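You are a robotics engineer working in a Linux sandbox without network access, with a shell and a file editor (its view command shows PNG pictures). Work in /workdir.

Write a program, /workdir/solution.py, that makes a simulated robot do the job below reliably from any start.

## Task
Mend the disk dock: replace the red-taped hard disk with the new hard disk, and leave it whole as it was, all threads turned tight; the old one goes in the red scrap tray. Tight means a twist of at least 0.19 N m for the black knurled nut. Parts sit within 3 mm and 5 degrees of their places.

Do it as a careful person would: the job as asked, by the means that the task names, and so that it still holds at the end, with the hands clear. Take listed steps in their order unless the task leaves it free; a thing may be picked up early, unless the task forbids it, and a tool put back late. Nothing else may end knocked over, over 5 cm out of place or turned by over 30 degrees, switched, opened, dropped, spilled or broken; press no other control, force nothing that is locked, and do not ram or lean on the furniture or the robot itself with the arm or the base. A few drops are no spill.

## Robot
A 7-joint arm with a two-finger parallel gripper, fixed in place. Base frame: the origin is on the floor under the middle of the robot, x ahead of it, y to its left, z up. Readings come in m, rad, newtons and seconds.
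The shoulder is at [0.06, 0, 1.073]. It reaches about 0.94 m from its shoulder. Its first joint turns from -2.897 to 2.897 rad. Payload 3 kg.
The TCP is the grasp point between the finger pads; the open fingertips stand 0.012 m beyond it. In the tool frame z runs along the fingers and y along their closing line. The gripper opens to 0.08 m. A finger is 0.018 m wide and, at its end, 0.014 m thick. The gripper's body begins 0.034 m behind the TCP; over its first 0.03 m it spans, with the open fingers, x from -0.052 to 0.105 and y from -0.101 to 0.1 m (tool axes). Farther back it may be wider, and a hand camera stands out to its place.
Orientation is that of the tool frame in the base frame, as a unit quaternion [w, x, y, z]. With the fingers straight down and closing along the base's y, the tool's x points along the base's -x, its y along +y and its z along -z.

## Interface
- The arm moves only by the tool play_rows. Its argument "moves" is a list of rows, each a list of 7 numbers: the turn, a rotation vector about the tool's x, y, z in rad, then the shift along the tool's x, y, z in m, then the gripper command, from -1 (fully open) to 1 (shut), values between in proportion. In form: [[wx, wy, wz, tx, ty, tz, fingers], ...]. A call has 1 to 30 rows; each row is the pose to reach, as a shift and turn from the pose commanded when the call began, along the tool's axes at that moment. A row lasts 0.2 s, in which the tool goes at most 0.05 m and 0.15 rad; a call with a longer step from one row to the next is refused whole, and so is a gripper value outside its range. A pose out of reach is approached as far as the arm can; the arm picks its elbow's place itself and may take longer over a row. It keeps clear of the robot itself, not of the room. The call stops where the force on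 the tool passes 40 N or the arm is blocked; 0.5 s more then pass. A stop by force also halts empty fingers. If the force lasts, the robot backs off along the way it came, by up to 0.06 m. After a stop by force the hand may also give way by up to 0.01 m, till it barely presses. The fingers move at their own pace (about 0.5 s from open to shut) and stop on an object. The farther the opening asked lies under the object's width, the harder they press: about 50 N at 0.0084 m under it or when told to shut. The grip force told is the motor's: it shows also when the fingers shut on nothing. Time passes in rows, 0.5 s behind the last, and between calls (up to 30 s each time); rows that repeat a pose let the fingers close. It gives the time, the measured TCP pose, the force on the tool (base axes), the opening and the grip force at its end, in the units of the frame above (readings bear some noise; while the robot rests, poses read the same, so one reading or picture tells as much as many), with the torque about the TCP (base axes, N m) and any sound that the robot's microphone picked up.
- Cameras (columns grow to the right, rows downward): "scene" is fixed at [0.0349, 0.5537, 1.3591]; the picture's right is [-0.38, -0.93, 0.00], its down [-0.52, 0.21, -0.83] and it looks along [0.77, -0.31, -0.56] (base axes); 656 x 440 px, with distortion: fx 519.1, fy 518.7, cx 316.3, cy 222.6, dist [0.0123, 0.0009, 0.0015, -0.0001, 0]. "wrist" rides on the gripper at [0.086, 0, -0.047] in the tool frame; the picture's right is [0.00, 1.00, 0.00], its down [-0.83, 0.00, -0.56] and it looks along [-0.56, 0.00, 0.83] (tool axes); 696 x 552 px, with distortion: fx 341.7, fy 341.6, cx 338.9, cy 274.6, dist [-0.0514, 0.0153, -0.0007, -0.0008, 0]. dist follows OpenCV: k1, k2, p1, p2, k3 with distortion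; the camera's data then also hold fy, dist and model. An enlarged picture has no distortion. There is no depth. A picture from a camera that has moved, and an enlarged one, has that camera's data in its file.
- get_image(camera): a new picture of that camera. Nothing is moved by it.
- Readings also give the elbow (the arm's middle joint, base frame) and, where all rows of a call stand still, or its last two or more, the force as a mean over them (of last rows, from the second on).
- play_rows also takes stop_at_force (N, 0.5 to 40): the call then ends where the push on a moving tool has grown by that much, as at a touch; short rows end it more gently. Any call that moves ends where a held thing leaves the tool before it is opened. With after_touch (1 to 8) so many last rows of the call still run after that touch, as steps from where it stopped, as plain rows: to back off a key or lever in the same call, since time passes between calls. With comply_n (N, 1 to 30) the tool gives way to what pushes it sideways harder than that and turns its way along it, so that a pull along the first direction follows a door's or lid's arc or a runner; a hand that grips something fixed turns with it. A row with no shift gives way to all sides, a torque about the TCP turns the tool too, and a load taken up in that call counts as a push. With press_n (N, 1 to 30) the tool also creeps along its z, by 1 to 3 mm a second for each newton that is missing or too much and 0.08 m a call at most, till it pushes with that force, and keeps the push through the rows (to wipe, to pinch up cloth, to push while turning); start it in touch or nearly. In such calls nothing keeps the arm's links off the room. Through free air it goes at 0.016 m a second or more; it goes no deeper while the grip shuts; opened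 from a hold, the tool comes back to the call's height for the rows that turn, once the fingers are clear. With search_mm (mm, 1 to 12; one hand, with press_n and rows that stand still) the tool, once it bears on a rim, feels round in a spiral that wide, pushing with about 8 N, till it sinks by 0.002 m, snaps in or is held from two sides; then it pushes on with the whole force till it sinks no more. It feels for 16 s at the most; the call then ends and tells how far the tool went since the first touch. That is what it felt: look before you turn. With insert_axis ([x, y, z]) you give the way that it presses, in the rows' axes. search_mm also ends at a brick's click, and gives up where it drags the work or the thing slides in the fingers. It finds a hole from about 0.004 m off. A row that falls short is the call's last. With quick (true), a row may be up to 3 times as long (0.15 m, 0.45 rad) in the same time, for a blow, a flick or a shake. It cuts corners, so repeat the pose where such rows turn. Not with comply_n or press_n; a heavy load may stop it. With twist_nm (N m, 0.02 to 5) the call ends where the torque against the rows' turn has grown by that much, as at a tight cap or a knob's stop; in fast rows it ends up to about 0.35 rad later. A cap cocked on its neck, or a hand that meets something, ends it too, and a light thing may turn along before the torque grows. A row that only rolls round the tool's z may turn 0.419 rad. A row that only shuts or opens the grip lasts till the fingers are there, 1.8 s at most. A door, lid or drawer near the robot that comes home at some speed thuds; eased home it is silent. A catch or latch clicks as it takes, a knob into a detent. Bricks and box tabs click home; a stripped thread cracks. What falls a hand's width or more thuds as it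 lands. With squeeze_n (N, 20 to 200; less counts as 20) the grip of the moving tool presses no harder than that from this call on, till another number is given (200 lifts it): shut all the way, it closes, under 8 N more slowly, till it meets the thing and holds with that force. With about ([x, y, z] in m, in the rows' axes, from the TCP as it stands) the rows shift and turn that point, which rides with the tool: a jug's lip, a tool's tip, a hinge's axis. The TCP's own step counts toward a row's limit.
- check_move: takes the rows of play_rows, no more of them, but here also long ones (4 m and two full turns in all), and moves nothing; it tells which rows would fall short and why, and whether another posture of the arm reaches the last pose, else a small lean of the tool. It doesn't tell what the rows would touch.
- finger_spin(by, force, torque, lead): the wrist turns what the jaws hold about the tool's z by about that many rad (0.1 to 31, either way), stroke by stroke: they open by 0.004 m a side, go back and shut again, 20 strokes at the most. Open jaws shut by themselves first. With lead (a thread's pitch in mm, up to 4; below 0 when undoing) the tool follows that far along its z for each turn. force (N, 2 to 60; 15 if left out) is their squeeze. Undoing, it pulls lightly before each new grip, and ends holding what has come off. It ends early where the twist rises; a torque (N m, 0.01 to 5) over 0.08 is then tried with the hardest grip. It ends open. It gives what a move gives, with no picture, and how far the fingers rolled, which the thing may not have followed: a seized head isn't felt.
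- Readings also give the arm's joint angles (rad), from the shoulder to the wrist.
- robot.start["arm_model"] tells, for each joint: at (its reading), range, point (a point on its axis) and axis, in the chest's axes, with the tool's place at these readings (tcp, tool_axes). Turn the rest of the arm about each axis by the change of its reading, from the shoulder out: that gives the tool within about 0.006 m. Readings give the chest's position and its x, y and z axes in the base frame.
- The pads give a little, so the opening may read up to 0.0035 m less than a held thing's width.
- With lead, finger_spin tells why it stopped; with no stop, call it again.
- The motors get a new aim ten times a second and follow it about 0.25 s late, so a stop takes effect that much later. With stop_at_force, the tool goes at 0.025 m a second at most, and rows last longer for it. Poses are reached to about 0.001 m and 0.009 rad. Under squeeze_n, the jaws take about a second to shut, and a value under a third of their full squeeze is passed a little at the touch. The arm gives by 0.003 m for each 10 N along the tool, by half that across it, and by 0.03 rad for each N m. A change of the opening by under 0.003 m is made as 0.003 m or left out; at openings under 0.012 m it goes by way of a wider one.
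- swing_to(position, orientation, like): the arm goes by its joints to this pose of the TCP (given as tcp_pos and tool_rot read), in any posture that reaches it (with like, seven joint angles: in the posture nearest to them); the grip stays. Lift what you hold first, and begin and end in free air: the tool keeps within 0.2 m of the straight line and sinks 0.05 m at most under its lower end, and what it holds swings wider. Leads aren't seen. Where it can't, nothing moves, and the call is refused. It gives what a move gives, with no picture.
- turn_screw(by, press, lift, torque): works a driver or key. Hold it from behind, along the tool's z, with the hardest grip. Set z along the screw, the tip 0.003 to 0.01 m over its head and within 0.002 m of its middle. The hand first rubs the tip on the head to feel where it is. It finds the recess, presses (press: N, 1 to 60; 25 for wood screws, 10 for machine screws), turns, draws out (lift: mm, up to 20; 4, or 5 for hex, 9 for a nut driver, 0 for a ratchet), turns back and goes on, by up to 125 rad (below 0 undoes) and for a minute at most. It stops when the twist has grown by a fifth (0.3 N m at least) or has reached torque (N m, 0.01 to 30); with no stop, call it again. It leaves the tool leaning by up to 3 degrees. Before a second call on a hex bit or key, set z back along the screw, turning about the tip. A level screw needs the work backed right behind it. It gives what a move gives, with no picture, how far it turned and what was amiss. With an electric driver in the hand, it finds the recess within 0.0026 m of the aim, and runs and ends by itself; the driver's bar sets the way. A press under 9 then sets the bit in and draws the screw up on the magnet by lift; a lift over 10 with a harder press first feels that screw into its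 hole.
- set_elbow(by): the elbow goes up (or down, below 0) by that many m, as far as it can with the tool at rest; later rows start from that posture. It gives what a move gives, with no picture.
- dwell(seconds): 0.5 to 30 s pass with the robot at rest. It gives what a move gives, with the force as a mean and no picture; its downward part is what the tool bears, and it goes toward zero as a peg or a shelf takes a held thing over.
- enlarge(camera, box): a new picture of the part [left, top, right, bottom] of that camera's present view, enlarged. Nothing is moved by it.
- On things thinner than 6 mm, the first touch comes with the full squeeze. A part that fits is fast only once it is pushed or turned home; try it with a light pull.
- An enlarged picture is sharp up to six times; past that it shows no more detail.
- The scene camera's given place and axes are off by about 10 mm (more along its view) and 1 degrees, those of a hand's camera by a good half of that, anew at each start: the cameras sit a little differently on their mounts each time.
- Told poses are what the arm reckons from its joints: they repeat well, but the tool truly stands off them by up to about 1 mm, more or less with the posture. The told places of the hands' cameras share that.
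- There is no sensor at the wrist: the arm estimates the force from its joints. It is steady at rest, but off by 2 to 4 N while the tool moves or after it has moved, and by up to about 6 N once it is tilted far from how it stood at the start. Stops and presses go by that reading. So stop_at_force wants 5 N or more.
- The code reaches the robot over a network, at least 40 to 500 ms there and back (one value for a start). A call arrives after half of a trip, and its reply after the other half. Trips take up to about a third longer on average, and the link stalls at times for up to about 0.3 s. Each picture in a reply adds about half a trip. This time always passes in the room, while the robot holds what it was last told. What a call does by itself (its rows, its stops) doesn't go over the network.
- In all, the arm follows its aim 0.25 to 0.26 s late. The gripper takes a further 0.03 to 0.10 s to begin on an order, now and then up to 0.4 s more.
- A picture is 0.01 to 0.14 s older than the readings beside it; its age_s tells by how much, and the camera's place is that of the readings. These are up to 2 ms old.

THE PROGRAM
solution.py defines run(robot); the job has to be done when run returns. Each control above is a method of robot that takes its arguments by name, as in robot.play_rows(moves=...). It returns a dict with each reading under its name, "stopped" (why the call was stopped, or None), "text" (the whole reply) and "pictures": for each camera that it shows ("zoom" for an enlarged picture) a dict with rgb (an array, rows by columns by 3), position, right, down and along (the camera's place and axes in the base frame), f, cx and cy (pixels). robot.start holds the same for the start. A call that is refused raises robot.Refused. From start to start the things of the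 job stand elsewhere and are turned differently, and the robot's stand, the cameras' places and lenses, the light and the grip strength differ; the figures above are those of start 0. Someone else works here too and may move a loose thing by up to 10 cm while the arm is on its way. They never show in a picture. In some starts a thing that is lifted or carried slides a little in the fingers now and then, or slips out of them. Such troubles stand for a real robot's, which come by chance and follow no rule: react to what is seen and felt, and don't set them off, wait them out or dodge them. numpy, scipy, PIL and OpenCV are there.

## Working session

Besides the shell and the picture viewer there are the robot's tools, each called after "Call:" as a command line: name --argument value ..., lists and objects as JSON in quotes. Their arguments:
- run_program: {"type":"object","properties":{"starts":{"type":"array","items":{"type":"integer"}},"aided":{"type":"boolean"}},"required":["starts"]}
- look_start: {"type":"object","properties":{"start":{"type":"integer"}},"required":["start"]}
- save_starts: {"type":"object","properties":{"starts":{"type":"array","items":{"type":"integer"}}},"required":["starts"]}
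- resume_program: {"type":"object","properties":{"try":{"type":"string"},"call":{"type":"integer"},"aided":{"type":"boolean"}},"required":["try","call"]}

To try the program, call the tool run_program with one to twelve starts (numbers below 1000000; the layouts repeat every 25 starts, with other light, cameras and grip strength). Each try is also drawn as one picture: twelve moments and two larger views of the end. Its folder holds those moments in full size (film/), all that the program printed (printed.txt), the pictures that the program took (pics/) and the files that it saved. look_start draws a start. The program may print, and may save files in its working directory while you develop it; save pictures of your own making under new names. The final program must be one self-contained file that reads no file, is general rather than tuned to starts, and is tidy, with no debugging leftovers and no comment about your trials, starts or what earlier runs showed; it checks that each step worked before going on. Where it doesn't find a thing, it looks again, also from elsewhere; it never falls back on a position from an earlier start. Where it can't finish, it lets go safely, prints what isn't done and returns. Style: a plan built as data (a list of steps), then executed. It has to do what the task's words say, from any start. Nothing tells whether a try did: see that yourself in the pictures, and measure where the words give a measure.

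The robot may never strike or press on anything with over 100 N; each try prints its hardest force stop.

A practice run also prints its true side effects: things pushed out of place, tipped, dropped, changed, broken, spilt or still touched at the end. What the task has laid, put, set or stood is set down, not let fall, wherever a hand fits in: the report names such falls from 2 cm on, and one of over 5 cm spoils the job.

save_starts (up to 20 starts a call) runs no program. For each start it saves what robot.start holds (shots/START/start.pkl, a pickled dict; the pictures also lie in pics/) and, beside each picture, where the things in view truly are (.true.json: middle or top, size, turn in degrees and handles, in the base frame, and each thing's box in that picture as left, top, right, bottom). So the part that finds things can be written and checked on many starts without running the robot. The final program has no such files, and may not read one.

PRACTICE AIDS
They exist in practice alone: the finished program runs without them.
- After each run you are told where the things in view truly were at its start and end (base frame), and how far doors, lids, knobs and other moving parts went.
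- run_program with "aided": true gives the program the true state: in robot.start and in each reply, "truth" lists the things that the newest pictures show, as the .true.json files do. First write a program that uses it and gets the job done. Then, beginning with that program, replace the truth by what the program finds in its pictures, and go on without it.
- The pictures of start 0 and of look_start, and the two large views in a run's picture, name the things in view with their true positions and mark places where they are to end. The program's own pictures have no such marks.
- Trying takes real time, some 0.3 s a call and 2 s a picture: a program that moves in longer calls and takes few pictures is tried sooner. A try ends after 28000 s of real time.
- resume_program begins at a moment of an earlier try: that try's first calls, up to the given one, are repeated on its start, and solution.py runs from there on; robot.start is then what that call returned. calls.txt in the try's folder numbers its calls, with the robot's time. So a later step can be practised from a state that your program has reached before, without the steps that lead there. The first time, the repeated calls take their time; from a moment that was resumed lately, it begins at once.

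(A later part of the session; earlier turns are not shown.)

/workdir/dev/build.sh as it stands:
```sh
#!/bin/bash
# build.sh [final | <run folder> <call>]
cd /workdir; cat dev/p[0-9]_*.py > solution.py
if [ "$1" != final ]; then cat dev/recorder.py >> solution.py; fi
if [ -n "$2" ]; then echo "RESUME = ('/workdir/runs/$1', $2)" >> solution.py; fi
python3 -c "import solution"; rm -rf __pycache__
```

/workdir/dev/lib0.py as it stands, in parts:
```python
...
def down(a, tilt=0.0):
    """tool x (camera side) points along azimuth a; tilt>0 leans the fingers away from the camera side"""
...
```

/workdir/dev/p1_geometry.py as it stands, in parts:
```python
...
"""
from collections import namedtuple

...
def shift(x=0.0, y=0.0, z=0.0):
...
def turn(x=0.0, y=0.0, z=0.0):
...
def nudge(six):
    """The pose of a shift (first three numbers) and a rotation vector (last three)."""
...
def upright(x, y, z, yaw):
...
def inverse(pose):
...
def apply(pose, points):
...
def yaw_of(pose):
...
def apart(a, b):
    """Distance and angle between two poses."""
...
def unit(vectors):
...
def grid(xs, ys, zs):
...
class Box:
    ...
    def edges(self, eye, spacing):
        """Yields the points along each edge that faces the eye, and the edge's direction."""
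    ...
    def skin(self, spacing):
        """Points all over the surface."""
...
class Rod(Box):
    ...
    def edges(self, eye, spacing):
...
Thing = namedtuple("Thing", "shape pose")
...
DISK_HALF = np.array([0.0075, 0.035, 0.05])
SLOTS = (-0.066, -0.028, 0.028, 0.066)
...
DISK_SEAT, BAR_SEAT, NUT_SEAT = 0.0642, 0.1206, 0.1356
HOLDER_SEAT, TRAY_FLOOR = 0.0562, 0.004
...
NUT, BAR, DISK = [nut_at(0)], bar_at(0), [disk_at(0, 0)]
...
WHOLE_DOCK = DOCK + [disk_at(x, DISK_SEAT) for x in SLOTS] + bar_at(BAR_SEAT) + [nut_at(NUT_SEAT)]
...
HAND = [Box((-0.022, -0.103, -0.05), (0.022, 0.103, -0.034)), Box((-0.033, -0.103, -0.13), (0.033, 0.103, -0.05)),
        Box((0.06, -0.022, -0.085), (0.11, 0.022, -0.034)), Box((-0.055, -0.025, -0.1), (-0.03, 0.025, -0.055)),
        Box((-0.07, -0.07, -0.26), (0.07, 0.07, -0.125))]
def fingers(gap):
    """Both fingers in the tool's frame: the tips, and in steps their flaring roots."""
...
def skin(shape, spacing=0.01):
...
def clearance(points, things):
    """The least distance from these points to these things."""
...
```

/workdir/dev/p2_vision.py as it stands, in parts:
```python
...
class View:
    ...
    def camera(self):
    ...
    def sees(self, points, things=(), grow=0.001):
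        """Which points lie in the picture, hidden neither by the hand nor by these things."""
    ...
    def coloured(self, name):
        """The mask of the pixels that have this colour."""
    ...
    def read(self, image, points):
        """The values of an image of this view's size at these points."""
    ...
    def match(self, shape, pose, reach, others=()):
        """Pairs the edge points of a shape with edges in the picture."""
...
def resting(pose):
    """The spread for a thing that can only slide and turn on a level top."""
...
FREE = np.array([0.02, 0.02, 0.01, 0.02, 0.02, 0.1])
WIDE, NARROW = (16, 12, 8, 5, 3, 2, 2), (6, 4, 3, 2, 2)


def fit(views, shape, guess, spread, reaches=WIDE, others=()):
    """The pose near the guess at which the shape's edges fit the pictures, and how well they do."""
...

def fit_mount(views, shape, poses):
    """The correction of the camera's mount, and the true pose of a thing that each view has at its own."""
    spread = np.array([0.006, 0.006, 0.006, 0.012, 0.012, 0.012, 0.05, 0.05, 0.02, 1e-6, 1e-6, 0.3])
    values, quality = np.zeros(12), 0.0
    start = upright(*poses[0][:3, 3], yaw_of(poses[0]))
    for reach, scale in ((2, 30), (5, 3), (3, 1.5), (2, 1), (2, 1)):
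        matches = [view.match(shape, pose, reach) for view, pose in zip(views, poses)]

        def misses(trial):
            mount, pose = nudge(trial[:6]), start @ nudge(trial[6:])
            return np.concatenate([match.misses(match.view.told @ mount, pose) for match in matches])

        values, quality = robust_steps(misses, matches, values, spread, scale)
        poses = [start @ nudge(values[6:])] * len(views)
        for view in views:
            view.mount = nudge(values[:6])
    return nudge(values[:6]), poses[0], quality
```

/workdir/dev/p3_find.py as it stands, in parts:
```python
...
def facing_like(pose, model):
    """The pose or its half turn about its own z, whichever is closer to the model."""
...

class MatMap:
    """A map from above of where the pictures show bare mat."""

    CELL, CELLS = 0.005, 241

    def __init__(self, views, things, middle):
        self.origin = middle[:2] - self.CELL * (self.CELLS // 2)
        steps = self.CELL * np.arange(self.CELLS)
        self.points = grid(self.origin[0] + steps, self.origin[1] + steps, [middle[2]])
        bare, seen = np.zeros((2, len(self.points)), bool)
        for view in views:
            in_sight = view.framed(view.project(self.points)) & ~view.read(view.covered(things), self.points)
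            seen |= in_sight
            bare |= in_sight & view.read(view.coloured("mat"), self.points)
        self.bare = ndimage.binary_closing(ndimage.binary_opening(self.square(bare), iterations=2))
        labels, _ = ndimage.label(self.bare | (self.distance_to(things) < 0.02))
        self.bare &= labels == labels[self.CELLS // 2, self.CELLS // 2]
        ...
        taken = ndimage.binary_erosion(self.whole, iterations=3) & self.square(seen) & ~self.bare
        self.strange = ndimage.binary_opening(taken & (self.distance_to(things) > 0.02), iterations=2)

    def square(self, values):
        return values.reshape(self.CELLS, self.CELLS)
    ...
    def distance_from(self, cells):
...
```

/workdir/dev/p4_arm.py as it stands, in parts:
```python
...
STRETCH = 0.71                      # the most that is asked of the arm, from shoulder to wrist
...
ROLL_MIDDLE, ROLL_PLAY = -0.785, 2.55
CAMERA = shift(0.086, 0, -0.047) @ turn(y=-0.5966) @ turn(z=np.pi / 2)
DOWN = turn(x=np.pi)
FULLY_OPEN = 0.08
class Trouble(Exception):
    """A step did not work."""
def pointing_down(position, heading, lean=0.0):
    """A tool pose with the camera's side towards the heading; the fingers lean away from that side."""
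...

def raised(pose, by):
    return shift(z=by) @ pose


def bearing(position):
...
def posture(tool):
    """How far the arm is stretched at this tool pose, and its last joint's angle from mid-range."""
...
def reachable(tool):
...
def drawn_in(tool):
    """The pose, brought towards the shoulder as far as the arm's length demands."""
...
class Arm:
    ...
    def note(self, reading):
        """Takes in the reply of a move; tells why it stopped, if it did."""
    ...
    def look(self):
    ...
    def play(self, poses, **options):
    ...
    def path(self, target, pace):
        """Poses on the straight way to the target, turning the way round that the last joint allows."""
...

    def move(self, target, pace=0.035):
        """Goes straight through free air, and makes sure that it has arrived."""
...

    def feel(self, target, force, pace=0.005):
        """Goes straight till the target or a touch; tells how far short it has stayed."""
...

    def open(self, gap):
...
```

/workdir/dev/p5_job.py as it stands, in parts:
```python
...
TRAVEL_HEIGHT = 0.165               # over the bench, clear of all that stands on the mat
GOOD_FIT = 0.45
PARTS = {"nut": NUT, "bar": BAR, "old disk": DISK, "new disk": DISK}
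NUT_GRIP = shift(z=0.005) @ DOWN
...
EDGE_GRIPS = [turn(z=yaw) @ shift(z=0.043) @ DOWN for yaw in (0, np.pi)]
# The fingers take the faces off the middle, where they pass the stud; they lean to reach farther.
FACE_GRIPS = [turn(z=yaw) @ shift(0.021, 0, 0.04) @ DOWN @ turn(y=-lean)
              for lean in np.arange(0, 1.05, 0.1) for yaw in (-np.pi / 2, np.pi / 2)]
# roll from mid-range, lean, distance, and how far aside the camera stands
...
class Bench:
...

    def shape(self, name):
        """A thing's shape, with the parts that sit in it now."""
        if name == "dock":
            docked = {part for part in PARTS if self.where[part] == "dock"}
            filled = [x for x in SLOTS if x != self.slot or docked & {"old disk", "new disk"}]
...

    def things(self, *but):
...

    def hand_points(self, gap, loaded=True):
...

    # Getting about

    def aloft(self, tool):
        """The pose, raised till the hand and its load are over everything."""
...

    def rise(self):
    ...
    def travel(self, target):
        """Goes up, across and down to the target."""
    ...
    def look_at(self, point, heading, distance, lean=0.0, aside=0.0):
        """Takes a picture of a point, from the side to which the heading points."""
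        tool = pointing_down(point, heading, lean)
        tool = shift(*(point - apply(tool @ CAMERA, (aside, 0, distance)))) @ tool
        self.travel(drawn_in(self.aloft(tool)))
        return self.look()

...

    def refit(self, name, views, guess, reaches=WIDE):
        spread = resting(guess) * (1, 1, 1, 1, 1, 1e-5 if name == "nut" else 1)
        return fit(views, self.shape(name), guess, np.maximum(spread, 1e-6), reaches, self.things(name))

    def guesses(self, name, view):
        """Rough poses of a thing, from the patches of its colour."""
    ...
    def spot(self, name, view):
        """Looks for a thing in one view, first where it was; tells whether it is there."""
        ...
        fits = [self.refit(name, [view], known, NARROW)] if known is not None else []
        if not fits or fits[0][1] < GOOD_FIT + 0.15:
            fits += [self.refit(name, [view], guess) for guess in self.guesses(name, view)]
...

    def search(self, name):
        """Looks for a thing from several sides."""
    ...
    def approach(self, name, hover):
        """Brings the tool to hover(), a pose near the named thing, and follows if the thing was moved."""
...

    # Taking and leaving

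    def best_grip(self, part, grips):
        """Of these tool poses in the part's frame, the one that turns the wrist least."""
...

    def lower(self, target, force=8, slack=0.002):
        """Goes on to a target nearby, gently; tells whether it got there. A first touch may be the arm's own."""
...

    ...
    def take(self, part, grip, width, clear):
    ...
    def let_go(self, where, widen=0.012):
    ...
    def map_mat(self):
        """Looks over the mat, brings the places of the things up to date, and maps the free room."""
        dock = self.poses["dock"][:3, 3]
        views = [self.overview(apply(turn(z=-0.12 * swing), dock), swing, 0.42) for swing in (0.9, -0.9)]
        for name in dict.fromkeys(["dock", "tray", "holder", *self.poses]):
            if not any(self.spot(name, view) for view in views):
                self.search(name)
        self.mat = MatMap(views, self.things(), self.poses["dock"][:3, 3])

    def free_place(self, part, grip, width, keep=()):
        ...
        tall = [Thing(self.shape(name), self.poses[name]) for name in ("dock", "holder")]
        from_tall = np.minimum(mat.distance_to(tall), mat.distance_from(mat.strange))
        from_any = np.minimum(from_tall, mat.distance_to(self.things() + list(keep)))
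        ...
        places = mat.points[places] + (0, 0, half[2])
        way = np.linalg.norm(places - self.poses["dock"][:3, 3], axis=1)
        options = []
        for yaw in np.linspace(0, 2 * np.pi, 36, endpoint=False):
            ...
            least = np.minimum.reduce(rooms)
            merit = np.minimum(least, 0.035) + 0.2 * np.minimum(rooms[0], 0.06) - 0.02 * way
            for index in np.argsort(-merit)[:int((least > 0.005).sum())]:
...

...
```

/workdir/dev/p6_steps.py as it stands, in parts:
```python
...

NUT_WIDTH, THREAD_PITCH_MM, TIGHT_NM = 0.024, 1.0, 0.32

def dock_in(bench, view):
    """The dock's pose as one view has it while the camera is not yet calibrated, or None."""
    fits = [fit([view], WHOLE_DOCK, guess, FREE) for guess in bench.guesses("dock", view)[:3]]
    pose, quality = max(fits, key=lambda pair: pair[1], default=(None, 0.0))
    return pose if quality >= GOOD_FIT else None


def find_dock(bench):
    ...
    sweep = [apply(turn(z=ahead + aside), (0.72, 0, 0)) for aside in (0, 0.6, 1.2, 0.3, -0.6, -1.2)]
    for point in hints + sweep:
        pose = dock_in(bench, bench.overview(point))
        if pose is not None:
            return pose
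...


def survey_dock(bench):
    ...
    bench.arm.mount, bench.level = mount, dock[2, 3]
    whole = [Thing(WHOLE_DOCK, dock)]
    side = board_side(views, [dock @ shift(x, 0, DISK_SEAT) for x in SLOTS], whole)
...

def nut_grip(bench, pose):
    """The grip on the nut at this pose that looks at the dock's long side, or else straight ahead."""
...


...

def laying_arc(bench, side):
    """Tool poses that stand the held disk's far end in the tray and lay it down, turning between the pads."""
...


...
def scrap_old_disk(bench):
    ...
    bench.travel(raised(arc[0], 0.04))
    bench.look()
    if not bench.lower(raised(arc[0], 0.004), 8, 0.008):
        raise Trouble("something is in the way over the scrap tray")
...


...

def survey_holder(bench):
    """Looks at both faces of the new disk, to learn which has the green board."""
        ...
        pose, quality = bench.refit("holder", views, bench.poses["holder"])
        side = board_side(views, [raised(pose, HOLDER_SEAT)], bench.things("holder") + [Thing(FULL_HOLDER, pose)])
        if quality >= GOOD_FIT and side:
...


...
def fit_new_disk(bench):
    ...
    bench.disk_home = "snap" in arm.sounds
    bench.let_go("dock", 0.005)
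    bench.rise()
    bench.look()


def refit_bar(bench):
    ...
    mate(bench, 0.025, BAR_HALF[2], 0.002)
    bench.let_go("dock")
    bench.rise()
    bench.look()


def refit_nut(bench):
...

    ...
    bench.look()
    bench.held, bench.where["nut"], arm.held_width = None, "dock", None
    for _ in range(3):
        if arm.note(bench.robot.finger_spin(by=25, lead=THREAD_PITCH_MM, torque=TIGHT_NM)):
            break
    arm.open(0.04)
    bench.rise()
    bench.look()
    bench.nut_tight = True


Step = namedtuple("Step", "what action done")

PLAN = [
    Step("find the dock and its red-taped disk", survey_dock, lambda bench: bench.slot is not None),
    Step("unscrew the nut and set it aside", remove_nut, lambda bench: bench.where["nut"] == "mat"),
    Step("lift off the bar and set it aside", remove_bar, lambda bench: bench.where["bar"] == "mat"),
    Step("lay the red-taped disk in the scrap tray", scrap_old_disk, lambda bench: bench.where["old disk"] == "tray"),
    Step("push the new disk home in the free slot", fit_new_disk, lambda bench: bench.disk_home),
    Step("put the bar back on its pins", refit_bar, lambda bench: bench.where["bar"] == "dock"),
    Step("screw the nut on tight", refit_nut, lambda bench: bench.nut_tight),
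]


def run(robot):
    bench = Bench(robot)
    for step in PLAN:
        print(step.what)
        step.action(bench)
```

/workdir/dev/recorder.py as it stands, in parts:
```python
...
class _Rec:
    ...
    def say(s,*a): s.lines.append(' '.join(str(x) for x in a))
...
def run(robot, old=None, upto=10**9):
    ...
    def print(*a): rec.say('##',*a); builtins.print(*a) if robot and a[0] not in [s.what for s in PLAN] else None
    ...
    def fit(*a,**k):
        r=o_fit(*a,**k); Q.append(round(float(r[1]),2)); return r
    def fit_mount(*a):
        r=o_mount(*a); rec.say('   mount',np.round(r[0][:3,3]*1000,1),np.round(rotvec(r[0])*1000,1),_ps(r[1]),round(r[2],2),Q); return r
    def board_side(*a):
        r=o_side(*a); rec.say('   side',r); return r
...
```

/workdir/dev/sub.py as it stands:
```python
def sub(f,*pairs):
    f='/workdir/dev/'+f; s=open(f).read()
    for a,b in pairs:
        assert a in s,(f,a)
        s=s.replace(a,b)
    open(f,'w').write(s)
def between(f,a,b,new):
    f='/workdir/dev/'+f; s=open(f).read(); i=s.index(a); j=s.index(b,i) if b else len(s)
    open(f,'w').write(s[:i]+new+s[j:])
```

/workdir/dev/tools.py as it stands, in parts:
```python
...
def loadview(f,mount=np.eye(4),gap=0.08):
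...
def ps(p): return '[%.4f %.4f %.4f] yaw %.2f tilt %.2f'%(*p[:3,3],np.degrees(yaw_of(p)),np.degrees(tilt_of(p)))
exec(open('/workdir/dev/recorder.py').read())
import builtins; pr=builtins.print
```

```bash
cd /workdir; grep -h 'finger {by: 25' runs/01[12]*/log.txt | cut -c50-200 | awk '{$1="";$2="";print}' | cut -c18-140; grep -c 'HEARD snap' runs/01[12]*/log.txt | tr '\n' ' '; grep -h 'HEARD snap' runs/01[12]*/log.txt | cut -c1-130; cat > /tmp/t.py <<'E'
exec(open('/workdir/dev/tools.py').read())
for r in sorted(glob.glob('runs/01[012]*')):
    fs=sorted(glob.glob(r+'/pics/*wrist.png'))[2:9]
    if len(fs)<7: continue
    L=open(r+'/log.txt').read().split('\n'); m=[l for l in L if 'mount' in l]
    if not m: continue
    import re
    n=[float(x) for x in re.findall(r'-?\d+\.\d*',m[0])[:10]]
    mount=nudge(np.array(n[:6])/1000); dock=upright(*n[6:9],np.radians(n[9]))
    ty=float([l for l in L if 'TRUE disk dock' in l][0].split()[-2]); dock=facing_like(dock,upright(0,0,0,np.radians(ty)))
    vs=[loadview(f,mount) for f in fs]; whole=[Thing(WHOLE_DOCK,dock)]
    out=[]
    for side in (-1,1):
        vals=[];w=[]
        for v in vs:
            g=np.log(cv2.GaussianBlur(v.smooth.mean(2),(0,0),0.8)+8)
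            for x in SLOTS:
                if x==-0.028: continue
                p=apply(dock,grid([x+side*0.008],np.linspace(-.024,.024,25),DISK_SEAT+np.linspace(0.002,0.04,20)))
                p=p[v.sees(p,whole,0.0004)]
                fac=abs(unit(v.camera[:3,3]-dock[:3,3]-x*dock[:3,0]-(0,0,.09))@dock[:3,0])
                if len(p)>60 and fac>0.25: a=v.read(g,p); vals.append(np.percentile(a,85)-np.percentile(a,15)); w.append(len(p))
        out.append(round(np.average(vals,weights=w),2) if vals else None)
    out2=[]
    for side in (-1,1):
        vals=[]
        for v in vs:
            g=np.log(v.smooth.mean(2)+8)
            p=apply(dock,grid(np.linspace(-.08,.08,80),[side*0.0465],np.linspace(0.012,0.048,18)))
            p=p[v.sees(p,whole,0.0)]
            fac=side*(unit(v.camera[:3,3]-apply(dock,(0,side*.046,.03)))@dock[:3,1])
            if len(p)>600 and fac>0.12: a=v.read(g,p); vals.append((round(float(fac),2),round(float(np.percentile(a,97)-np.median(a)),2)))
        out2.append(max(vals,default=None))
    rr=pickle.load(open(r+'/rec.pkl','rb')); 
    pr(r,*out,out2,'grip',max(e[2].get('grasp_force',0) for e in rr),n[:6],n[8])
E
python3 /tmp/t.py
```

```text
 F [-0.1, -0.4, 1.2] g 0.0369 q7 2.011 18.326
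 F [0.6, 0.5, 1.6] g 0.0371 q7 2.009 15.708
 [0.6, 0.4, 0.8] g 0.0582 q7 -0.827 9.233
 F [-0.8, -1.4, 1.4] g 0.0384 q7 1.925 16.93
 F [-1.3, -2.4, 1.1] g 0.0382 q7 1.939 15.708
 F [-1.6, -0.9, 1.0] g 0.0378 q7 -0.684 STOP the twist at the wrist rose to the torque asked for 5.428
 F [0.0, -0.8, 0.2] g 0.0377 q7 2.075 18.675
 F [0.3, -0.3, 0.2] g 0.0377 q7 2.065 15.708
 F [0.3, -1.7, 0.7] g 0.0377 q7 -0.534 STOP the twist at the wrist rose to the torque asked for 7.487
 F [0.5, -0.7, -1.3] g 0.0385 q7 2.075 18.326
 F [-0.3, 0.7, 0.6] g 0.0385 q7 2.075 15.708
 F [0.5, 0.2, -0.9] g 0.0381 q7 -0.876 STOP the twist at the wrist rose to the torque asked for 3.648
 F [-0.2, 0.9, -0.9] g 0.0378 q7 2.037 18.85
 F [1.0, 0.8, -0.7] g 0.0378 q7 2.046 15.708
 F [1.3, 0.2, 0.6] g 0.0372 q7 -0.963 STOP the twist at the wrist rose to the torque asked for 3.91
F [-2.7, -0.2, 1.0] g 0.0376 q7 2.073 17.977
 F [-1.4, -1.0, 0.6] g 0.0376 q7 2.073 15.708
 F [-1.1, -2.2, 0.9] g 0.0376 q7 -0.161 STOP the twist at the wrist rose to the torque asked for 5.637
runs/011_start1/log.txt:1 runs/011_start2/log.txt:1 runs/011_start3/log.txt:0 runs/011_start4/log.txt:1 runs/011_start5/log.txt:0 runs/011_start6/log.txt:0 runs/011_start7/log.txt:0 runs/011_start8/log.txt:0 runs/012_start10/log.txt:0 runs/012_start11/log.txt:0 runs/012_start12/log.txt:0 runs/012_start13/log.txt:0 runs/012_start14/log.txt:1 runs/012_start15/log.txt:1 runs/012_start16/log.txt:0 runs/012_start3/log.txt:1 runs/012_start6/log.txt:1 runs/012_start7/log.txt:0 runs/012_start8/log.txt:0 runs/012_start9/log.txt:1 130 play_r {moves: 11, stop_at_force: 20} t 350.8 [0.2273, 0.6801, 0.8447] F [-0.6, 2.7, 3.1] g 0.015 q7 -0.621 STOP 8:  HEARD sna
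151 play_r {moves: 11, stop_at_force: 20} t 385.6 [0.256, 0.6542, 0.8441] F [1.1, -0.5, 1.9] g 0.015 q7 -0.304 STOP 7:  HEARD snap
140 play_r {moves: 11, stop_at_force: 20} t 362.8 [0.5924, 0.4727, 0.8439] F [-1.2, -1.0, 2.0] g 0.015 q7 0.932 STOP 8:  HEARD sna
145 play_r {moves: 11, stop_at_force: 20} t 339.5 [0.1821, 0.7476, 0.8436] F [1.2, -1.9, -0.2] g 0.015 q7 0.99 STOP 7:  HEARD snap
130 play_r {moves: 11, stop_at_force: 20} t 359.5 [0.2483, 0.6386, 0.8437] F [0.5, -2.9, 1.4] g 0.0151 q7 -0.553 STOP 7:  HEARD sn
146 play_r {moves: 11, stop_at_force: 20} t 361.7 [0.5737, 0.3759, 0.8465] F [-2.3, 1.1, -1.3] g 0.015 q7 -0.112 STOP 5:  HEARD sn
128 play_r {moves: 11, stop_at_force: 20} t 351.6 [0.2823, 0.63, 0.8433] F [0.2, 0.3, 0.3] g 0.015 q7 -0.981 STOP 6:  HEARD snap 
138 play_r {moves: 11, stop_at_force: 20} t 336.2 [0.5809, 0.3638, 0.8431] F [-1.8, 1.2, 2.8] g 0.015 q7 0.311 STOP 7:  HEARD snap
runs/010_start0 0.25 0.11 [(0.4, 0.96), (0.27, 0.11)] grip 50.5 [0.7, -1.5, 0.5, 6.0, -11.8, -1.3] 0.739
runs/011_start1 0.36 0.12 [(0.35, 0.73), None] grip 42.6 [-5.6, -1.3, -2.4, -0.6, -1.9, -1.0] 0.7401
runs/011_start2 0.37 0.19 [(0.39, 0.74), None] grip 48.0 [7.0, -0.9, -3.2, -20.3, -13.1, 12.6] 0.7393
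runs/011_start4 0.27 0.15 [(0.36, 0.73), (0.3, 0.13)] grip 38.6 [-2.4, -4.4, -5.4, 10.2, 2.0, 10.5] 0.7404
runs/011_start5 0.28 0.14 [(0.5, 1.01), (0.26, 0.14)] grip 37.9 [-2.9, 1.1, -8.5, 1.6, -1.9, -1.3] 0.7397
runs/011_start6 0.35 0.13 [(0.29, 0.6), (0.18, 0.14)] grip 47.0 [-1.4, -1.4, -7.4, -4.9, -3.1, -7.2] 0.7393
runs/012_start10 0.36 0.23 [(0.5, 1.08), (0.22, 0.07)] grip 38.5 [1.2, 3.3, -7.9, 4.9, -10.4, -0.2] 0.7396
runs/012_start11 0.44 0.11 [(0.19, 0.48), (0.26, 0.08)] grip 0.1 [1.3, -0.3, 9.5, 1.2, -7.0, 4.4] 0.74
runs/012_start14 0.27 0.12 [(0.36, 0.79), (0.25, 0.12)] grip 37.8 [-3.1, 1.7, -2.2, 6.3, 8.3, 10.5] 0.7394
runs/012_start15 0.3 0.2 [(0.35, 0.78), None] grip 47.6 [3.4, -4.2, 3.9, 12.3, 1.5, -10.6] 0.7399
runs/012_start16 0.34 0.15 [(0.46, 1.03), (0.24, 0.12)] grip 39.3 [-0.4, -1.5, 5.1, -0.7, 13.6, -2.4] 0.7389
runs/012_start3 0.3 0.17 [(0.44, 0.94), (0.12, 0.17)] grip 41.6 [-1.7, -3.9, -16.8, -1.5, -6.0, -1.0] 0.7402
runs/012_start6 0.35 0.14 [(0.29, 0.59), (0.18, 0.15)] grip 48.7 [-1.7, -1.1, -7.7, -3.7, -2.3, -9.1] 0.7397
runs/012_start7 0.26 0.15 [(0.49, 1.06), (0.22, 0.08)] grip 41.6 [-8.7, -6.4, -6.1, -0.2, 1.5, 2.4] 0.7396
runs/012_start9 0.27 0.28 [(0.51, 1.03), (0.18, 0.11)] grip 42.5 [4.0, 4.1, -9.0, 2.7, 5.2, 0.7] 0.7392
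```

```bash
cd /workdir && cat > /tmp/e.py <<'E'
import sys; sys.path.insert(0,'/workdir/dev')
from sub import *
sub('p2_vision.py',('''def fit_mount(''','''def best_fit(views, shape, guesses, spread, others=()):
    """The best fit from any of the guesses; a middling one is shaken, in case it has caught the wrong edges."""
    best, best_quality = None, 0.0
    for guess in guesses:
        pose, quality = fit(views, shape, guess, spread, WIDE, others)
        if best is None or quality > best_quality + 0.1:
            best, best_quality, start = pose, quality, guess
    for shake in [way * 0.007 * axis for axis in np.eye(3)[spread[:3] > 0.001][::-1] for way in (1, -1)]:
        if best is not None and best_quality < SURE_FIT:
            pose, quality = fit(views, shape, start @ shift(*shake), spread, WIDE, others)
            if quality > best_quality:
                best, best_quality = pose, quality
    return best, best_quality


def fit_mount('''),
("WIDE, NARROW = (16, 12, 8, 5, 3, 2, 2), (6, 4, 3, 2, 2)\n","WIDE, NARROW = (16, 12, 8, 5, 3, 2, 2), (6, 4, 3, 2, 2)      # how far edges are sought, in pixels\nGOOD_FIT, SURE_FIT = 0.5, 0.75\n"),
("spread = np.array([0.006, 0.006, 0.006, 0.012","spread = np.array([0.006, 0.006, 0.01, 0.012"))
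between('p3_find.py','def board_side','class MatMap','''def board_side(views, disk, things):
    """+1 or -1: on which x face of a disk the views show the green board; 0 if they don't tell."""
    green = {}
    for side in (1, -1):
        points = apply(disk, grid([side * 0.008], np.linspace(-0.026, 0.026, 14), (-0.0075, -0.012, -0.02)))
        r, g, b = np.vstack([view.read(view.smooth, points[view.sees(points, things, 0)]) for view in views]).T
        if len(g) >= 12:
            green[side] = np.mean(g - np.maximum(r, b) > 0.13 * g + 1)
    sure = [side for side in green if green[side] > 0.3 + green.get(-side, 0)]
    bare = [side for side in green if green[side] < 0.05]
    return sure[0] if sure else -bare[0] if len(bare) == len(green) == 1 else 0


def lettered_side(views, dock):
    """+1 or -1: on which y face of the dock the views show its lettering; 0 if they don't tell."""
    contrast = {1: 0.15, -1: 0.15}
    for side in contrast:
        face = apply(dock, grid(np.linspace(-0.08, 0.08, 80), [side * 0.0465], np.linspace(0.012, 0.048, 18)))
        for view in views:
            seen = face[view.sees(face, [Thing(WHOLE_DOCK, dock)], 0)]
            if 2 * len(seen) > len(face) and side * unit(view.camera[:3, 3] - face.mean(0)) @ dock[:3, 1] > 0.15:
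                light = np.log(view.read(view.smooth, seen).mean(1) + 8)
                contrast[side] = max(contrast[side], np.percentile(light, 97) - np.median(light))
    return int(np.sign(contrast[1] - contrast[-1])) if abs(contrast[1] - contrast[-1]) > 0.25 else 0


def taped_slots(views, dock):
    """The slots whose disks are red on top."""
    def redness(x):
        top = apply(dock, grid([x - 0.003, x + 0.003], np.linspace(-0.03, 0.03, 13), [DISK_SEAT + DISK_HALF[2]]))
        return np.concatenate([view.read(view.coloured("red"), top[view.sees(top, [Thing(WHOLE_DOCK, dock)], 0)])
                               for view in views]).mean()

    return [x for x in SLOTS if redness(x) > 0.4]


''')
between('p4_arm.py','    def move(self','    def feel(self','''    def swing(self, target):
        """Goes by the joints to a pose high in the air, into the posture with the elbow up."""
        x, y, z, w = map(float, Rotation.from_matrix(target[:3, :3]).as_quat())
        like = [float(bearing(target[:3, 3])), 0.2, 0.0, 1.8, 0.0, 1.1, float(posture(target)[1] + ROLL_MIDDLE)]
        position = [*map(float, target[:3, 3] - self.offset)]
        with contextlib.suppress(self.robot.Refused):
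            self.note(self.robot.swing_to(position=position, orientation=[w, x, y, z], like=like))

    def move(self, target, pace=0.035):
        """Goes straight through free air, and makes sure that it has arrived."""
        for _ in range(5):
            poses = self.path(target, pace)
            stopped = self.play(poses[:20])
            if stopped:
                raise Trouble(f"the arm was {stopped}")
            distance, angle = apart(self.tool, target)
            if len(poses) <= 20 and distance < 0.004 and angle < 0.03:
                return
            if apart(self.tool, poses[:20][-1])[0] > 0.01:
                self.note(self.robot.set_elbow(by=0.15))
        raise Trouble("the arm does not reach where it should")

''')
sub('p1_geometry.py',("from collections import namedtuple","import contextlib\nfrom collections import namedtuple"))
sub('p5_job.py',("GOOD_FIT = 0.45\n",""),
('''FACE_GRIPS = [turn(z=yaw) @ shift(0.021, 0, 0.04) @ DOWN @ turn(y=-lean)
              for lean in np.arange(0, 1.05, 0.1) for yaw in (-np.pi / 2, np.pi / 2)]''',
'''FACE_GRIPS = [turn(z=yaw) @ shift(way * 0.021, 0, 0.04) @ DOWN @ turn(y=-way * lean)
              for lean in np.arange(0, 0.95, 0.05) for way in (1, -1) for yaw in (-np.pi / 2, np.pi / 2)]'''),
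('''    def refit(self, name, views, guess, reaches=WIDE):
        spread = resting(guess) * (1, 1, 1, 1, 1, 1e-5 if name == "nut" else 1)
        return fit(views, self.shape(name), guess, np.maximum(spread, 1e-6), reaches, self.things(name))
''','''    def refit(self, name, views, guess, reaches=WIDE):
        return fit(views, self.shape(name), guess, resting(guess), reaches, self.things(name))
'''),
("fits[0][1] < GOOD_FIT + 0.15","fits[0][1] < SURE_FIT"),
('''        tool = pointing_down(point, heading, lean)
        tool = shift(*(point - apply(tool @ CAMERA, (aside, 0, distance)))) @ tool
        self.travel(drawn_in(self.aloft(tool)))
''','''        self.travel(drawn_in(self.aloft(aimed_at(point, heading, distance, lean, aside))))
'''),
('''        way = np.linalg.norm(places - self.poses["dock"][:3, 3], axis=1)
''','''        dock = self.poses["dock"][:3, 3]
        places = places[mat.read(mat.distance_from(mat.strange), (places + dock) / 2) > 0.03]
        handy = (0.1 * np.minimum(mat.read(mat.distance_from(~mat.whole), places), 0.12)
                 - 0.04 * np.linalg.norm(places - dock, axis=1))
'''),
("np.minimum(least, 0.035) + 0.2 * np.minimum(rooms[0], 0.06) - 0.02 * way","np.minimum(least, 0.03) + 0.15 * np.minimum(rooms[0], 0.06) + handy"),
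('''    # Taking and leaving
''','''    def is_seated(self, part):
        """Looks from two sides whether a part sits right in its place in the dock."""
        seat = self.seat(part)
        front = min((yaw_of(seat) + quarter for quarter in (-np.pi / 2, np.pi / 2)),
                    key=lambda heading: abs(posture(pointing_down(seat[:3, 3], heading))[1]))
        views = [self.look_at(apply(seat, (0, 0, 0.0)), front + swing, 0.2, 0.3) for swing in (0.5, -0.5)]
        if not any(self.spot("dock", view) for view in views):
            self.search("dock")
        others = self.things("dock") + [Thing(self.shape("dock", without=part), self.poses["dock"])]
        pose, quality = fit(views, PARTS[part], self.seat(part), FREE / 4, NARROW, others)
        return quality >= GOOD_FIT and apart(pose, self.seat(part))[0] < 0.0015

    # Taking and leaving
'''),
("def shape(self, name):","def shape(self, name, without=None):"),
('if self.where[part] == "dock"}','if self.where[part] == "dock" and part != without}'))
sub('p4_arm.py',('''def raised(pose, by):''','''def aimed_at(point, heading, distance, lean=0.0, aside=0.0):
    """Such a tool pose, placed so that the camera has the point before it."""
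    tool = pointing_down(point, heading, lean)
    return shift(*(point - apply(tool @ CAMERA, (aside, 0, distance)))) @ tool


def raised(pose, by):'''))
sub('p6_steps.py',
('''    fits = [fit([view], WHOLE_DOCK, guess, FREE) for guess in bench.guesses("dock", view)[:3]]
    pose, quality = max(fits, key=lambda pair: pair[1], default=(None, 0.0))
''','''    pose, quality = best_fit([view], WHOLE_DOCK, bench.guesses("dock", view)[:3], FREE)
    if quality >= SURE_FIT:
        bench.level = pose[2, 3]
'''),
('''    for point in hints + sweep:
''','''    for point in hints + sweep:
        bench.arm.swing(drawn_in(aimed_at(np.array([*point[:2], bench.level]), bearing(point) + np.pi, 0.45, -0.2)))
'''),
("NUT_WIDTH, THREAD_PITCH_MM, TIGHT_NM = 0.024, 1.0, 0.32","NUT_WIDTH, THREAD_PITCH_MM = 0.024, 1.0\nSNUG_NM, TIGHT_NM = 0.12, (0.23, 0.29)"))
between('p6_steps.py','    whole = [Thing(WHOLE_DOCK, dock)]','def nut_grip','''    for quarter in (-np.pi / 2, np.pi / 2):
        if not lettered_side(views, dock) and reachable(drawn_in(pointing_down(middle, yaw_of(dock) + quarter))):
            views.append(bench.look_at(apply(dock, (0, 0, 0.05)), yaw_of(dock) + quarter, 0.25, 0.3))
    side = lettered_side(views, dock)
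    dock = dock if side < 0 else dock @ turn(z=np.pi)
    taped = taped_slots(views, dock)
    if side == 0 or len(taped) != 1:
        raise Trouble("the disks in the dock cannot be told apart")
    bench.poses["dock"], bench.slot = dock, taped[0]


''')
between('p6_steps.py','def laying_arc','def survey_holder','''def laying_arc(bench, yaw, lean):
    """Tool poses that stand the held disk's far end in the tray and lay it down, turning between the pads."""
    length = bench.in_hand[2, 3] + DISK_HALF[2]
    frame = bench.poses["tray"] @ turn(z=yaw) @ shift(0.047 + 0.004 * abs(np.sin(yaw)), 0, TRAY_FLOOR)
    slopes = np.linspace(np.pi / 2 - lean, 0.19, 12)
    return [frame @ pointing_down(apply(turn(y=slope), (-length, 0, DISK_HALF[0])), 0, -lean) for slope in slopes]


def laying_way(bench):
    """The direction over the tray and the lean with which the hand has most room to lay the disk down."""
    points, merits = bench.hand_points(FULLY_OPEN, loaded=False), {}
    for quarter, askew, lean in grid(range(4), (0, -0.2, 0.2), (0.85, 0.7, 0.55, 0.4)):
        arc = laying_arc(bench, quarter * np.pi / 2 + askew, lean)
        poses = [raised(arc[0], 0.1), raised(arc[0], 0.05), arc[0], arc[6], arc[-1], backed_off(arc[-1])]
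        if (quarter % 2 or not askew) and all(reachable(pose) for pose in poses):
            room = bench.room(np.vstack([apply(pose, points) for pose in poses]), "tray")
            if room > 0.005:
                merits[quarter * np.pi / 2 + askew, lean] = (min(room, 0.02) + 0.02 * lean + 0.004 * (quarter % 2)
                                                             - 0.02 * abs(askew) - 0.001 * abs(posture(arc[0])[1]))
    if not merits:
        raise Trouble("the hand has no room at the scrap tray")
    return max(merits, key=merits.get)


def backed_off(tool):
    return raised(tool @ shift(z=-0.015), 0.02)


def scrap_old_disk(bench):
    arm = bench.arm
    if not bench.held:
        bench.take("old disk", lambda: bench.best_grip("old disk", EDGE_GRIPS), 2 * DISK_HALF[1], 0.03)
        if not bench.lower(raised(arm.tool, 0.05), 35):
            raise Trouble("the old disk does not come out")
    tray = bench.poses["tray"][:3, 3]
    if not bench.spot("tray", bench.look_at(tray, bearing(tray) + np.pi, 0.33, aside=0.14)):
        bench.search("tray")
    bench.approach("tray", lambda: raised(laying_arc(bench, *laying_way(bench))[0], 0.06))
    arc = laying_arc(bench, *laying_way(bench))
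    if not bench.lower(raised(arc[0], 0.004), 8, 0.008):
        raise Trouble("something is in the way over the scrap tray")
    arm.play(arc, squeeze_n=20, stop_at_force=20)
    bench.let_go("tray")
    arm.move(backed_off(arm.tool))


def lies_in_tray(bench):
    """Looks whether the old disk lies flat on the scrap tray's floor."""
    tray = bench.poses["tray"]
    view = bench.look_at(tray[:3, 3], bearing(tray[:3, 3]) + np.pi, 0.27, -0.3)
    flat = [tray @ upright(0, 0, TRAY_FLOOR + DISK_HALF[0], yaw) @ turn(y=np.pi / 2)
            for yaw in (np.pi / 2, 0, np.pi / 2 - 0.2, np.pi / 2 + 0.2)]
    return best_fit([view], DISK, flat, resting(flat[0]), bench.things("tray"))[1] >= GOOD_FIT


def face_grip(bench):
    """The most upright grip on the new disk's faces that suits both its present place and the dock."""
    for grip in FACE_GRIPS:
        here, there = bench.pose("new disk") @ grip, bench.seat("new disk") @ grip
        dock = Thing(bench.shape("dock", without="new disk"), bench.poses["dock"])
        if (all(reachable(pose) and posture(pose)[0] < STRETCH - 0.004
                for pose in (here, raised(here, 0.04), there, raised(there, 0.11)))
                and clearance(apply(here, skin(HAND)), bench.things("new disk")) > 0.004
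                and clearance(apply(there, skin(HAND + fingers(0.02), 0.004)), [dock]) > 0.0015):
            return grip
    raise Trouble("the new disk is out of reach")


''')
sub('p6_steps.py',("board_side(views, [raised(pose, HOLDER_SEAT)],","board_side(views, raised(pose, HOLDER_SEAT),"),
('''    bench.let_go("dock", 0.005)
    bench.rise()
    bench.look()
''','''    bench.let_go("dock", 0.005)
'''),('''    bench.let_go("dock")
    bench.rise()
    bench.look()
''','''    bench.let_go("dock")
'''))
sub('p5_job.py',('''    # Getting about
''','''    def room(self, points, *but):
        """How far these points are from the things on the mat; unknown ones may lean back, like the leaflet."""
        from_strange = self.mat.read(self.mat.from_strange, points) + 0.3 * (points[:, 2] - self.level)
        return min(clearance(points, self.things(*but)), from_strange.min())

    # Getting about
'''),("mat.distance_from(mat.strange)","mat.from_strange"))
sub('p3_find.py',('''> 0.02), iterations=2)
''','''> 0.02), iterations=2)
        self.from_strange = self.distance_from(self.strange) - self.distance_from(~self.strange)
'''))
between('p6_steps.py','''    bench.look()
    bench.held, bench.where["nut"]''',None,'''    bench.held, bench.where["nut"], arm.held_width = None, "dock", None

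    def spin(by, torque):
        return "twist" in arm.note(bench.robot.finger_spin(by=by, lead=THREAD_PITCH_MM, torque=torque))

    if not any(spin(25, SNUG_NM) for _ in range(4)):
        raise Trouble("the nut does not run down its thread")
    bench.nut_tight = any([spin(1.5, torque) for torque in TIGHT_NM])
    arm.open(0.04)


Step = namedtuple("Step", "what action worked")

PLAN = [
    Step("find the dock and its red-taped disk", survey_dock, lambda bench: bench.slot is not None),
    Step("unscrew the nut and set it aside", remove_nut, lambda bench: bench.where["nut"] == "mat"),
    Step("lift off the bar and set it aside", remove_bar, lambda bench: bench.where["bar"] == "mat"),
    Step("lay the red-taped disk in the scrap tray", scrap_old_disk, lies_in_tray),
    Step("push the new disk home in the free slot", fit_new_disk,
         lambda bench: bench.is_seated("new disk") and bench.disk_home),
    Step("put the bar back on its pins", refit_bar, lambda bench: bench.is_seated("bar")),
    Step("screw the nut on tight", refit_nut, lambda bench: bench.is_seated("nut") and bench.nut_tight),
]


def run(robot):
    bench = Bench(robot)
    for step in PLAN:
        print(step.what)
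        step.action(bench)
        if not step.worked(bench):
            print("check failed: " + step.what)
''')
sub('recorder.py',("r=o_fit(*a,**k); Q.append(round(float(r[1]),2)); return r","r=o_fit(*a,**k); Q.append(round(float(r[1]),2))\n        if _tb.extract_stack(limit=2)[0].name=='is_seated': rec.say('   seated',Q[-1],np.round((inverse(a[2])@r[0])[:3,3]*1000,1))\n        if _tb.extract_stack(limit=3)[0].name=='lies_in_tray': rec.say('   intray',Q[-1])\n        return r"),
(",round(r[2],2),Q); return r",",round(r[2],2)); return r"))
E
python3 /tmp/e.py && dev/build.sh && cat > /tmp/t.py <<'E'
exec(open('/workdir/dev/tools.py').read())
import re
class R: pass
for r in ('012_start7','012_start10','012_start16','012_start6','012_start9','010_start0'):
    L=open(f'runs/{r}/log.txt').read().split('\n')
    rb=R(); rb.start=pickle.load(open(f'shots/{r.split("start")[1]}/start.pkl','rb')); b=Bench(rb); b.slot=-0.028
    n=[float(x) for x in re.findall(r'-?\d+\.\d*',[l for l in L if 'mount' in l][0])[:10]]; mount=nudge(np.array(n[:6])/1000)
    for l in L:
        m=re.match(r'   spot (\w+) True \[.*?\] \[(\S+) (\S+) (\S+)\] y(\S+)',l)
        if m: b.poses[m[1]]=upright(*map(float,m.groups()[1:4]),np.radians(float(m[5])))
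    if '7' in r: b.poses['holder']=facing_like(b.poses['holder'],np.eye(4))
    fs=sorted(glob.glob(f'runs/{r}/pics/*wrist.png'))[9:11]
    b.mat=MatMap([loadview(f,mount) for f in fs],b.things('nut','bar'),b.poses['dock'][:3,3])
    b.where.update({'nut':'mat','bar':'mat','old disk':'tray'}); b.in_hand=inverse(EDGE_GRIPS[0])
    try: pr(r,np.round(laying_way(b),2),end=' ')
    except Trouble as e: pr(r,e,end=' ')
    try: g=face_grip(b); pr(g[:3,3],g[:3,2],g[:3,0],posture(b.pose('new disk')@g),posture(b.seat('new disk')@g))
    except Trouble as e: pr(e)
E
python3 /tmp/t.py
```

```text
012_start7 [1.57 0.85] the new disk is out of reach
012_start10 [4.51 0.7 ] [0.    0.021 0.04 ] [ 0. -0. -1.] [0. 1. 0.] (np.float64(0.43769214376775106), np.float64(0.3891670499891622)) (np.float64(0.6161359475393601), np.float64(-2.2349116652977123))
012_start16 [4.51 0.85] [ 0.    -0.021  0.04 ] [-0. -0. -1.] [ 0. -1.  0.] (np.float64(0.49222349725139874), np.float64(-1.8504110592966176)) (np.float64(0.5137182704115807), np.float64(1.0665196858054902))
012_start6 [0.   0.85] the new disk is out of reach
012_start9 [0.   0.85] the new disk is out of reach
010_start0 [0.   0.85] [ 0.    -0.021  0.04 ] [-0. -0. -1.] [ 0. -1.  0.] (np.float64(0.6430210698565921), np.float64(0.6319461704736056)) (np.float64(0.6481813865386048), np.float64(1.3636425500814315))
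```

```bash
cd /workdir && cat >> /tmp/t.py <<'E'
    if r in('012_start7','012_start6'):
        dock = Thing(b.shape("dock", without="new disk"), b.poses["dock"])
        for i,g in enumerate(FACE_GRIPS):
            here,there=b.pose('new disk')@g,b.seat('new disk')@g
            st=[posture(p)[0] for p in (here, raised(here, 0.04), there, raised(there, 0.11))]
            if (i//4)%2==0 and max(st)<0.74: pr(i//4*.05,i%4,np.round(st,3),np.round([posture(here)[1],posture(there)[1]],2),round(clearance(apply(here, skin(HAND)), b.things("new disk")),4),[round(float(clearance(apply(there, skin(s, 0.004)), [dock])),4) for s in (HAND,fingers(0.02))])
E
python3 /tmp/t.py | cut -c1-110
```

```text
012_start7 [1.57 0.85] the new disk is out of reach
0.2 0 [0.737 0.736 0.642 0.644] [0.28 1.03] 0.0125 [0.0089, 0.0008]
0.2 3 [0.737 0.736 0.642 0.644] [-2.87 -2.12] 0.0125 [0.0089, 0.0008]
0.30000000000000004 0 [0.722 0.72  0.626 0.626] [0.25 1.04] 0.0108 [0.0119, -0.0005]
0.30000000000000004 3 [0.722 0.72  0.626 0.626] [-2.89 -2.1 ] 0.0108 [0.0119, -0.0005]
0.4 0 [0.709 0.706 0.611 0.608] [0.21 1.06] 0.0064 [0.0152, -0.0004]
0.4 3 [0.709 0.706 0.611 0.608] [-2.93 -2.08] 0.0064 [0.0152, -0.0004]
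0.5 0 [0.698 0.694 0.599 0.593] [0.17 1.08] 0.0013 [0.0186, -0.0015]
0.5 3 [0.698 0.694 0.599 0.593] [-2.97 -2.06] 0.0013 [0.0186, -0.0015]
0.6000000000000001 0 [0.688 0.683 0.589 0.58 ] [0.12 1.12] -0.0017 [0.0178, -0.0017]
0.6000000000000001 3 [0.688 0.683 0.589 0.58 ] [-3.03 -2.02] -0.0017 [0.0178, -0.0017]
0.7000000000000001 0 [0.68  0.674 0.582 0.569] [0.05 1.16] -0.0014 [0.0174, -0.0013]
0.7000000000000001 3 [0.68  0.674 0.582 0.569] [-3.09 -1.98] -0.0014 [0.0174, -0.0013]
0.8 0 [0.675 0.668 0.578 0.561] [-0.04  1.23] -0.0005 [0.017, -0.0024]
0.8 3 [0.675 0.668 0.578 0.561] [ 3.1  -1.91] -0.0005 [0.017, -0.0024]
0.9 0 [0.671 0.663 0.576 0.555] [-0.15  1.32] -0.0041 [0.0169, -0.0026]
0.9 3 [0.671 0.663 0.576 0.555] [ 2.99 -1.82] -0.0041 [0.0169, -0.0026]
012_start10 [4.51 0.7 ] [0.    0.021 0.04 ] [ 0. -0. -1.] [0. 1. 0.] (np.float64(0.43769214376775106), np.floa
012_start16 [4.51 0.85] [ 0.    -0.021  0.04 ] [-0. -0. -1.] [ 0. -1.  0.] (np.float64(0.49222349725139874), n
012_start6 [0.   0.85] the new disk is out of reach
0.1 0 [0.73  0.728 0.571 0.576] [ 0.36 -0.38] 0.0158 [0.0066, 0.0019]
0.1 3 [0.73  0.728 0.571 0.576] [-2.78  2.77] 0.0158 [0.0066, 0.0019]
0.2 0 [0.713 0.711 0.563 0.567] [ 0.34 -0.41] 0.0155 [0.0089, 0.0008]
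0.2 3 [0.713 0.711 0.563 0.567] [-2.8   2.73] 0.0155 [0.0089, 0.0008]
0.30000000000000004 0 [0.697 0.695 0.557 0.559] [ 0.32 -0.46] 0.0158 [0.0119, -0.0005]
0.30000000000000004 3 [0.697 0.695 0.557 0.559] [-2.83  2.68] 0.0158 [0.0119, -0.0005]
0.4 0 [0.684 0.68  0.551 0.552] [ 0.28 -0.5 ] 0.0141 [0.0152, -0.0004]
0.4 3 [0.684 0.68  0.551 0.552] [-2.86  2.64] 0.0141 [0.0152, -0.0004]
0.5 0 [0.672 0.668 0.546 0.546] [ 0.24 -0.56] 0.0117 [0.0186, -0.0015]
0.5 3 [0.672 0.668 0.546 0.546] [-2.9   2.59] 0.0117 [0.0186, -0.0015]
0.6000000000000001 0 [0.662 0.657 0.543 0.54 ] [ 0.19 -0.61] 0.0087 [0.0178, -0.0017]
0.6000000000000001 3 [0.662 0.657 0.543 0.54 ] [-2.95  2.53] 0.0087 [0.0178, -0.0017]
0.7000000000000001 0 [0.655 0.648 0.54  0.535] [ 0.13 -0.67] 0.007 [0.0174, -0.0013]
0.7000000000000001 3 [0.655 0.648 0.54  0.535] [-3.02  2.47] 0.007 [0.0174, -0.0013]
0.8 0 [0.649 0.642 0.539 0.531] [ 0.04 -0.73] 0.0069 [0.017, -0.0024]
0.8 3 [0.649 0.642 0.539 0.531] [-3.1   2.41] 0.0069 [0.017, -0.0024]
0.9 0 [0.646 0.637 0.538 0.528] [-0.07 -0.79] 0.0071 [0.0169, -0.0026]
0.9 3 [0.646 0.637 0.538 0.528] [3.07 2.35] 0.0071 [0.0169, -0.0026]
012_start9 [0.   0.85] the new disk is out of reach
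010_start0 [0.   0.85] [ 0.    -0.021  0.04 ] [-0. -0. -1.] [ 0. -1.  0.] (np.float64(0.6430210698565921), np.
```

```bash
cd /workdir && python3 - <<'E'
import sys; sys.path.insert(0,'/workdir/dev')
from sub import *
sub('p5_job.py',("shift(way * 0.021, 0, 0.04)","shift(way * min(0.022 + 0.012 * lean, 0.028), 0, 0.04)"))
sub('p6_steps.py',("STRETCH - 0.004","STRETCH - 0.002"),('bench.things("new disk")) > 0.004','bench.things("new disk")) > 0.002'),("[dock]) > 0.0015","[dock]) > 0.001"))
E
python3 /tmp/t.py | cut -c1-110 | grep '^01\|^0.[45] 0'; dev/build.sh
```

```text
012_start7 [1.57 0.85] [ 0.     -0.0268  0.04  ] [-0.      0.3894 -0.9211] [ 0.     -0.9211 -0.3894] (np.float
0.4 0 [0.704 0.701 0.606 0.603] [0.21 1.06] 0.0064 [0.0198, 0.0012]
0.5 0 [0.692 0.688 0.593 0.586] [0.17 1.09] 0.0027 [0.0219, 0.0011]
012_start10 [4.51 0.7 ] [0.    0.022 0.04 ] [ 0. -0. -1.] [0. 1. 0.] (np.float64(0.43677181322345393), np.floa
012_start16 [4.51 0.85] [ 0.    -0.022  0.04 ] [-0. -0. -1.] [ 0. -1.  0.] (np.float64(0.4930965796636499), np
012_start6 [0.   0.85] [ 0.    -0.025  0.04 ] [-0.      0.2474 -0.9689] [ 0.     -0.9689 -0.2474] (np.float64(
0.4 0 [0.679 0.675 0.549 0.55 ] [ 0.28 -0.51] 0.0101 [0.0198, 0.0012]
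0.5 0 [0.666 0.661 0.544 0.544] [ 0.24 -0.57] 0.0074 [0.0219, 0.0011]
012_start9 [0.   0.85] [ 0.     -0.0244  0.04  ] [-0.      0.1987 -0.9801] [ 0.     -0.9801 -0.1987] (np.float
010_start0 [0.   0.85] [ 0.    -0.022  0.04 ] [-0. -0. -1.] [ 0. -1.  0.] (np.float64(0.6420339118024374), np.
```

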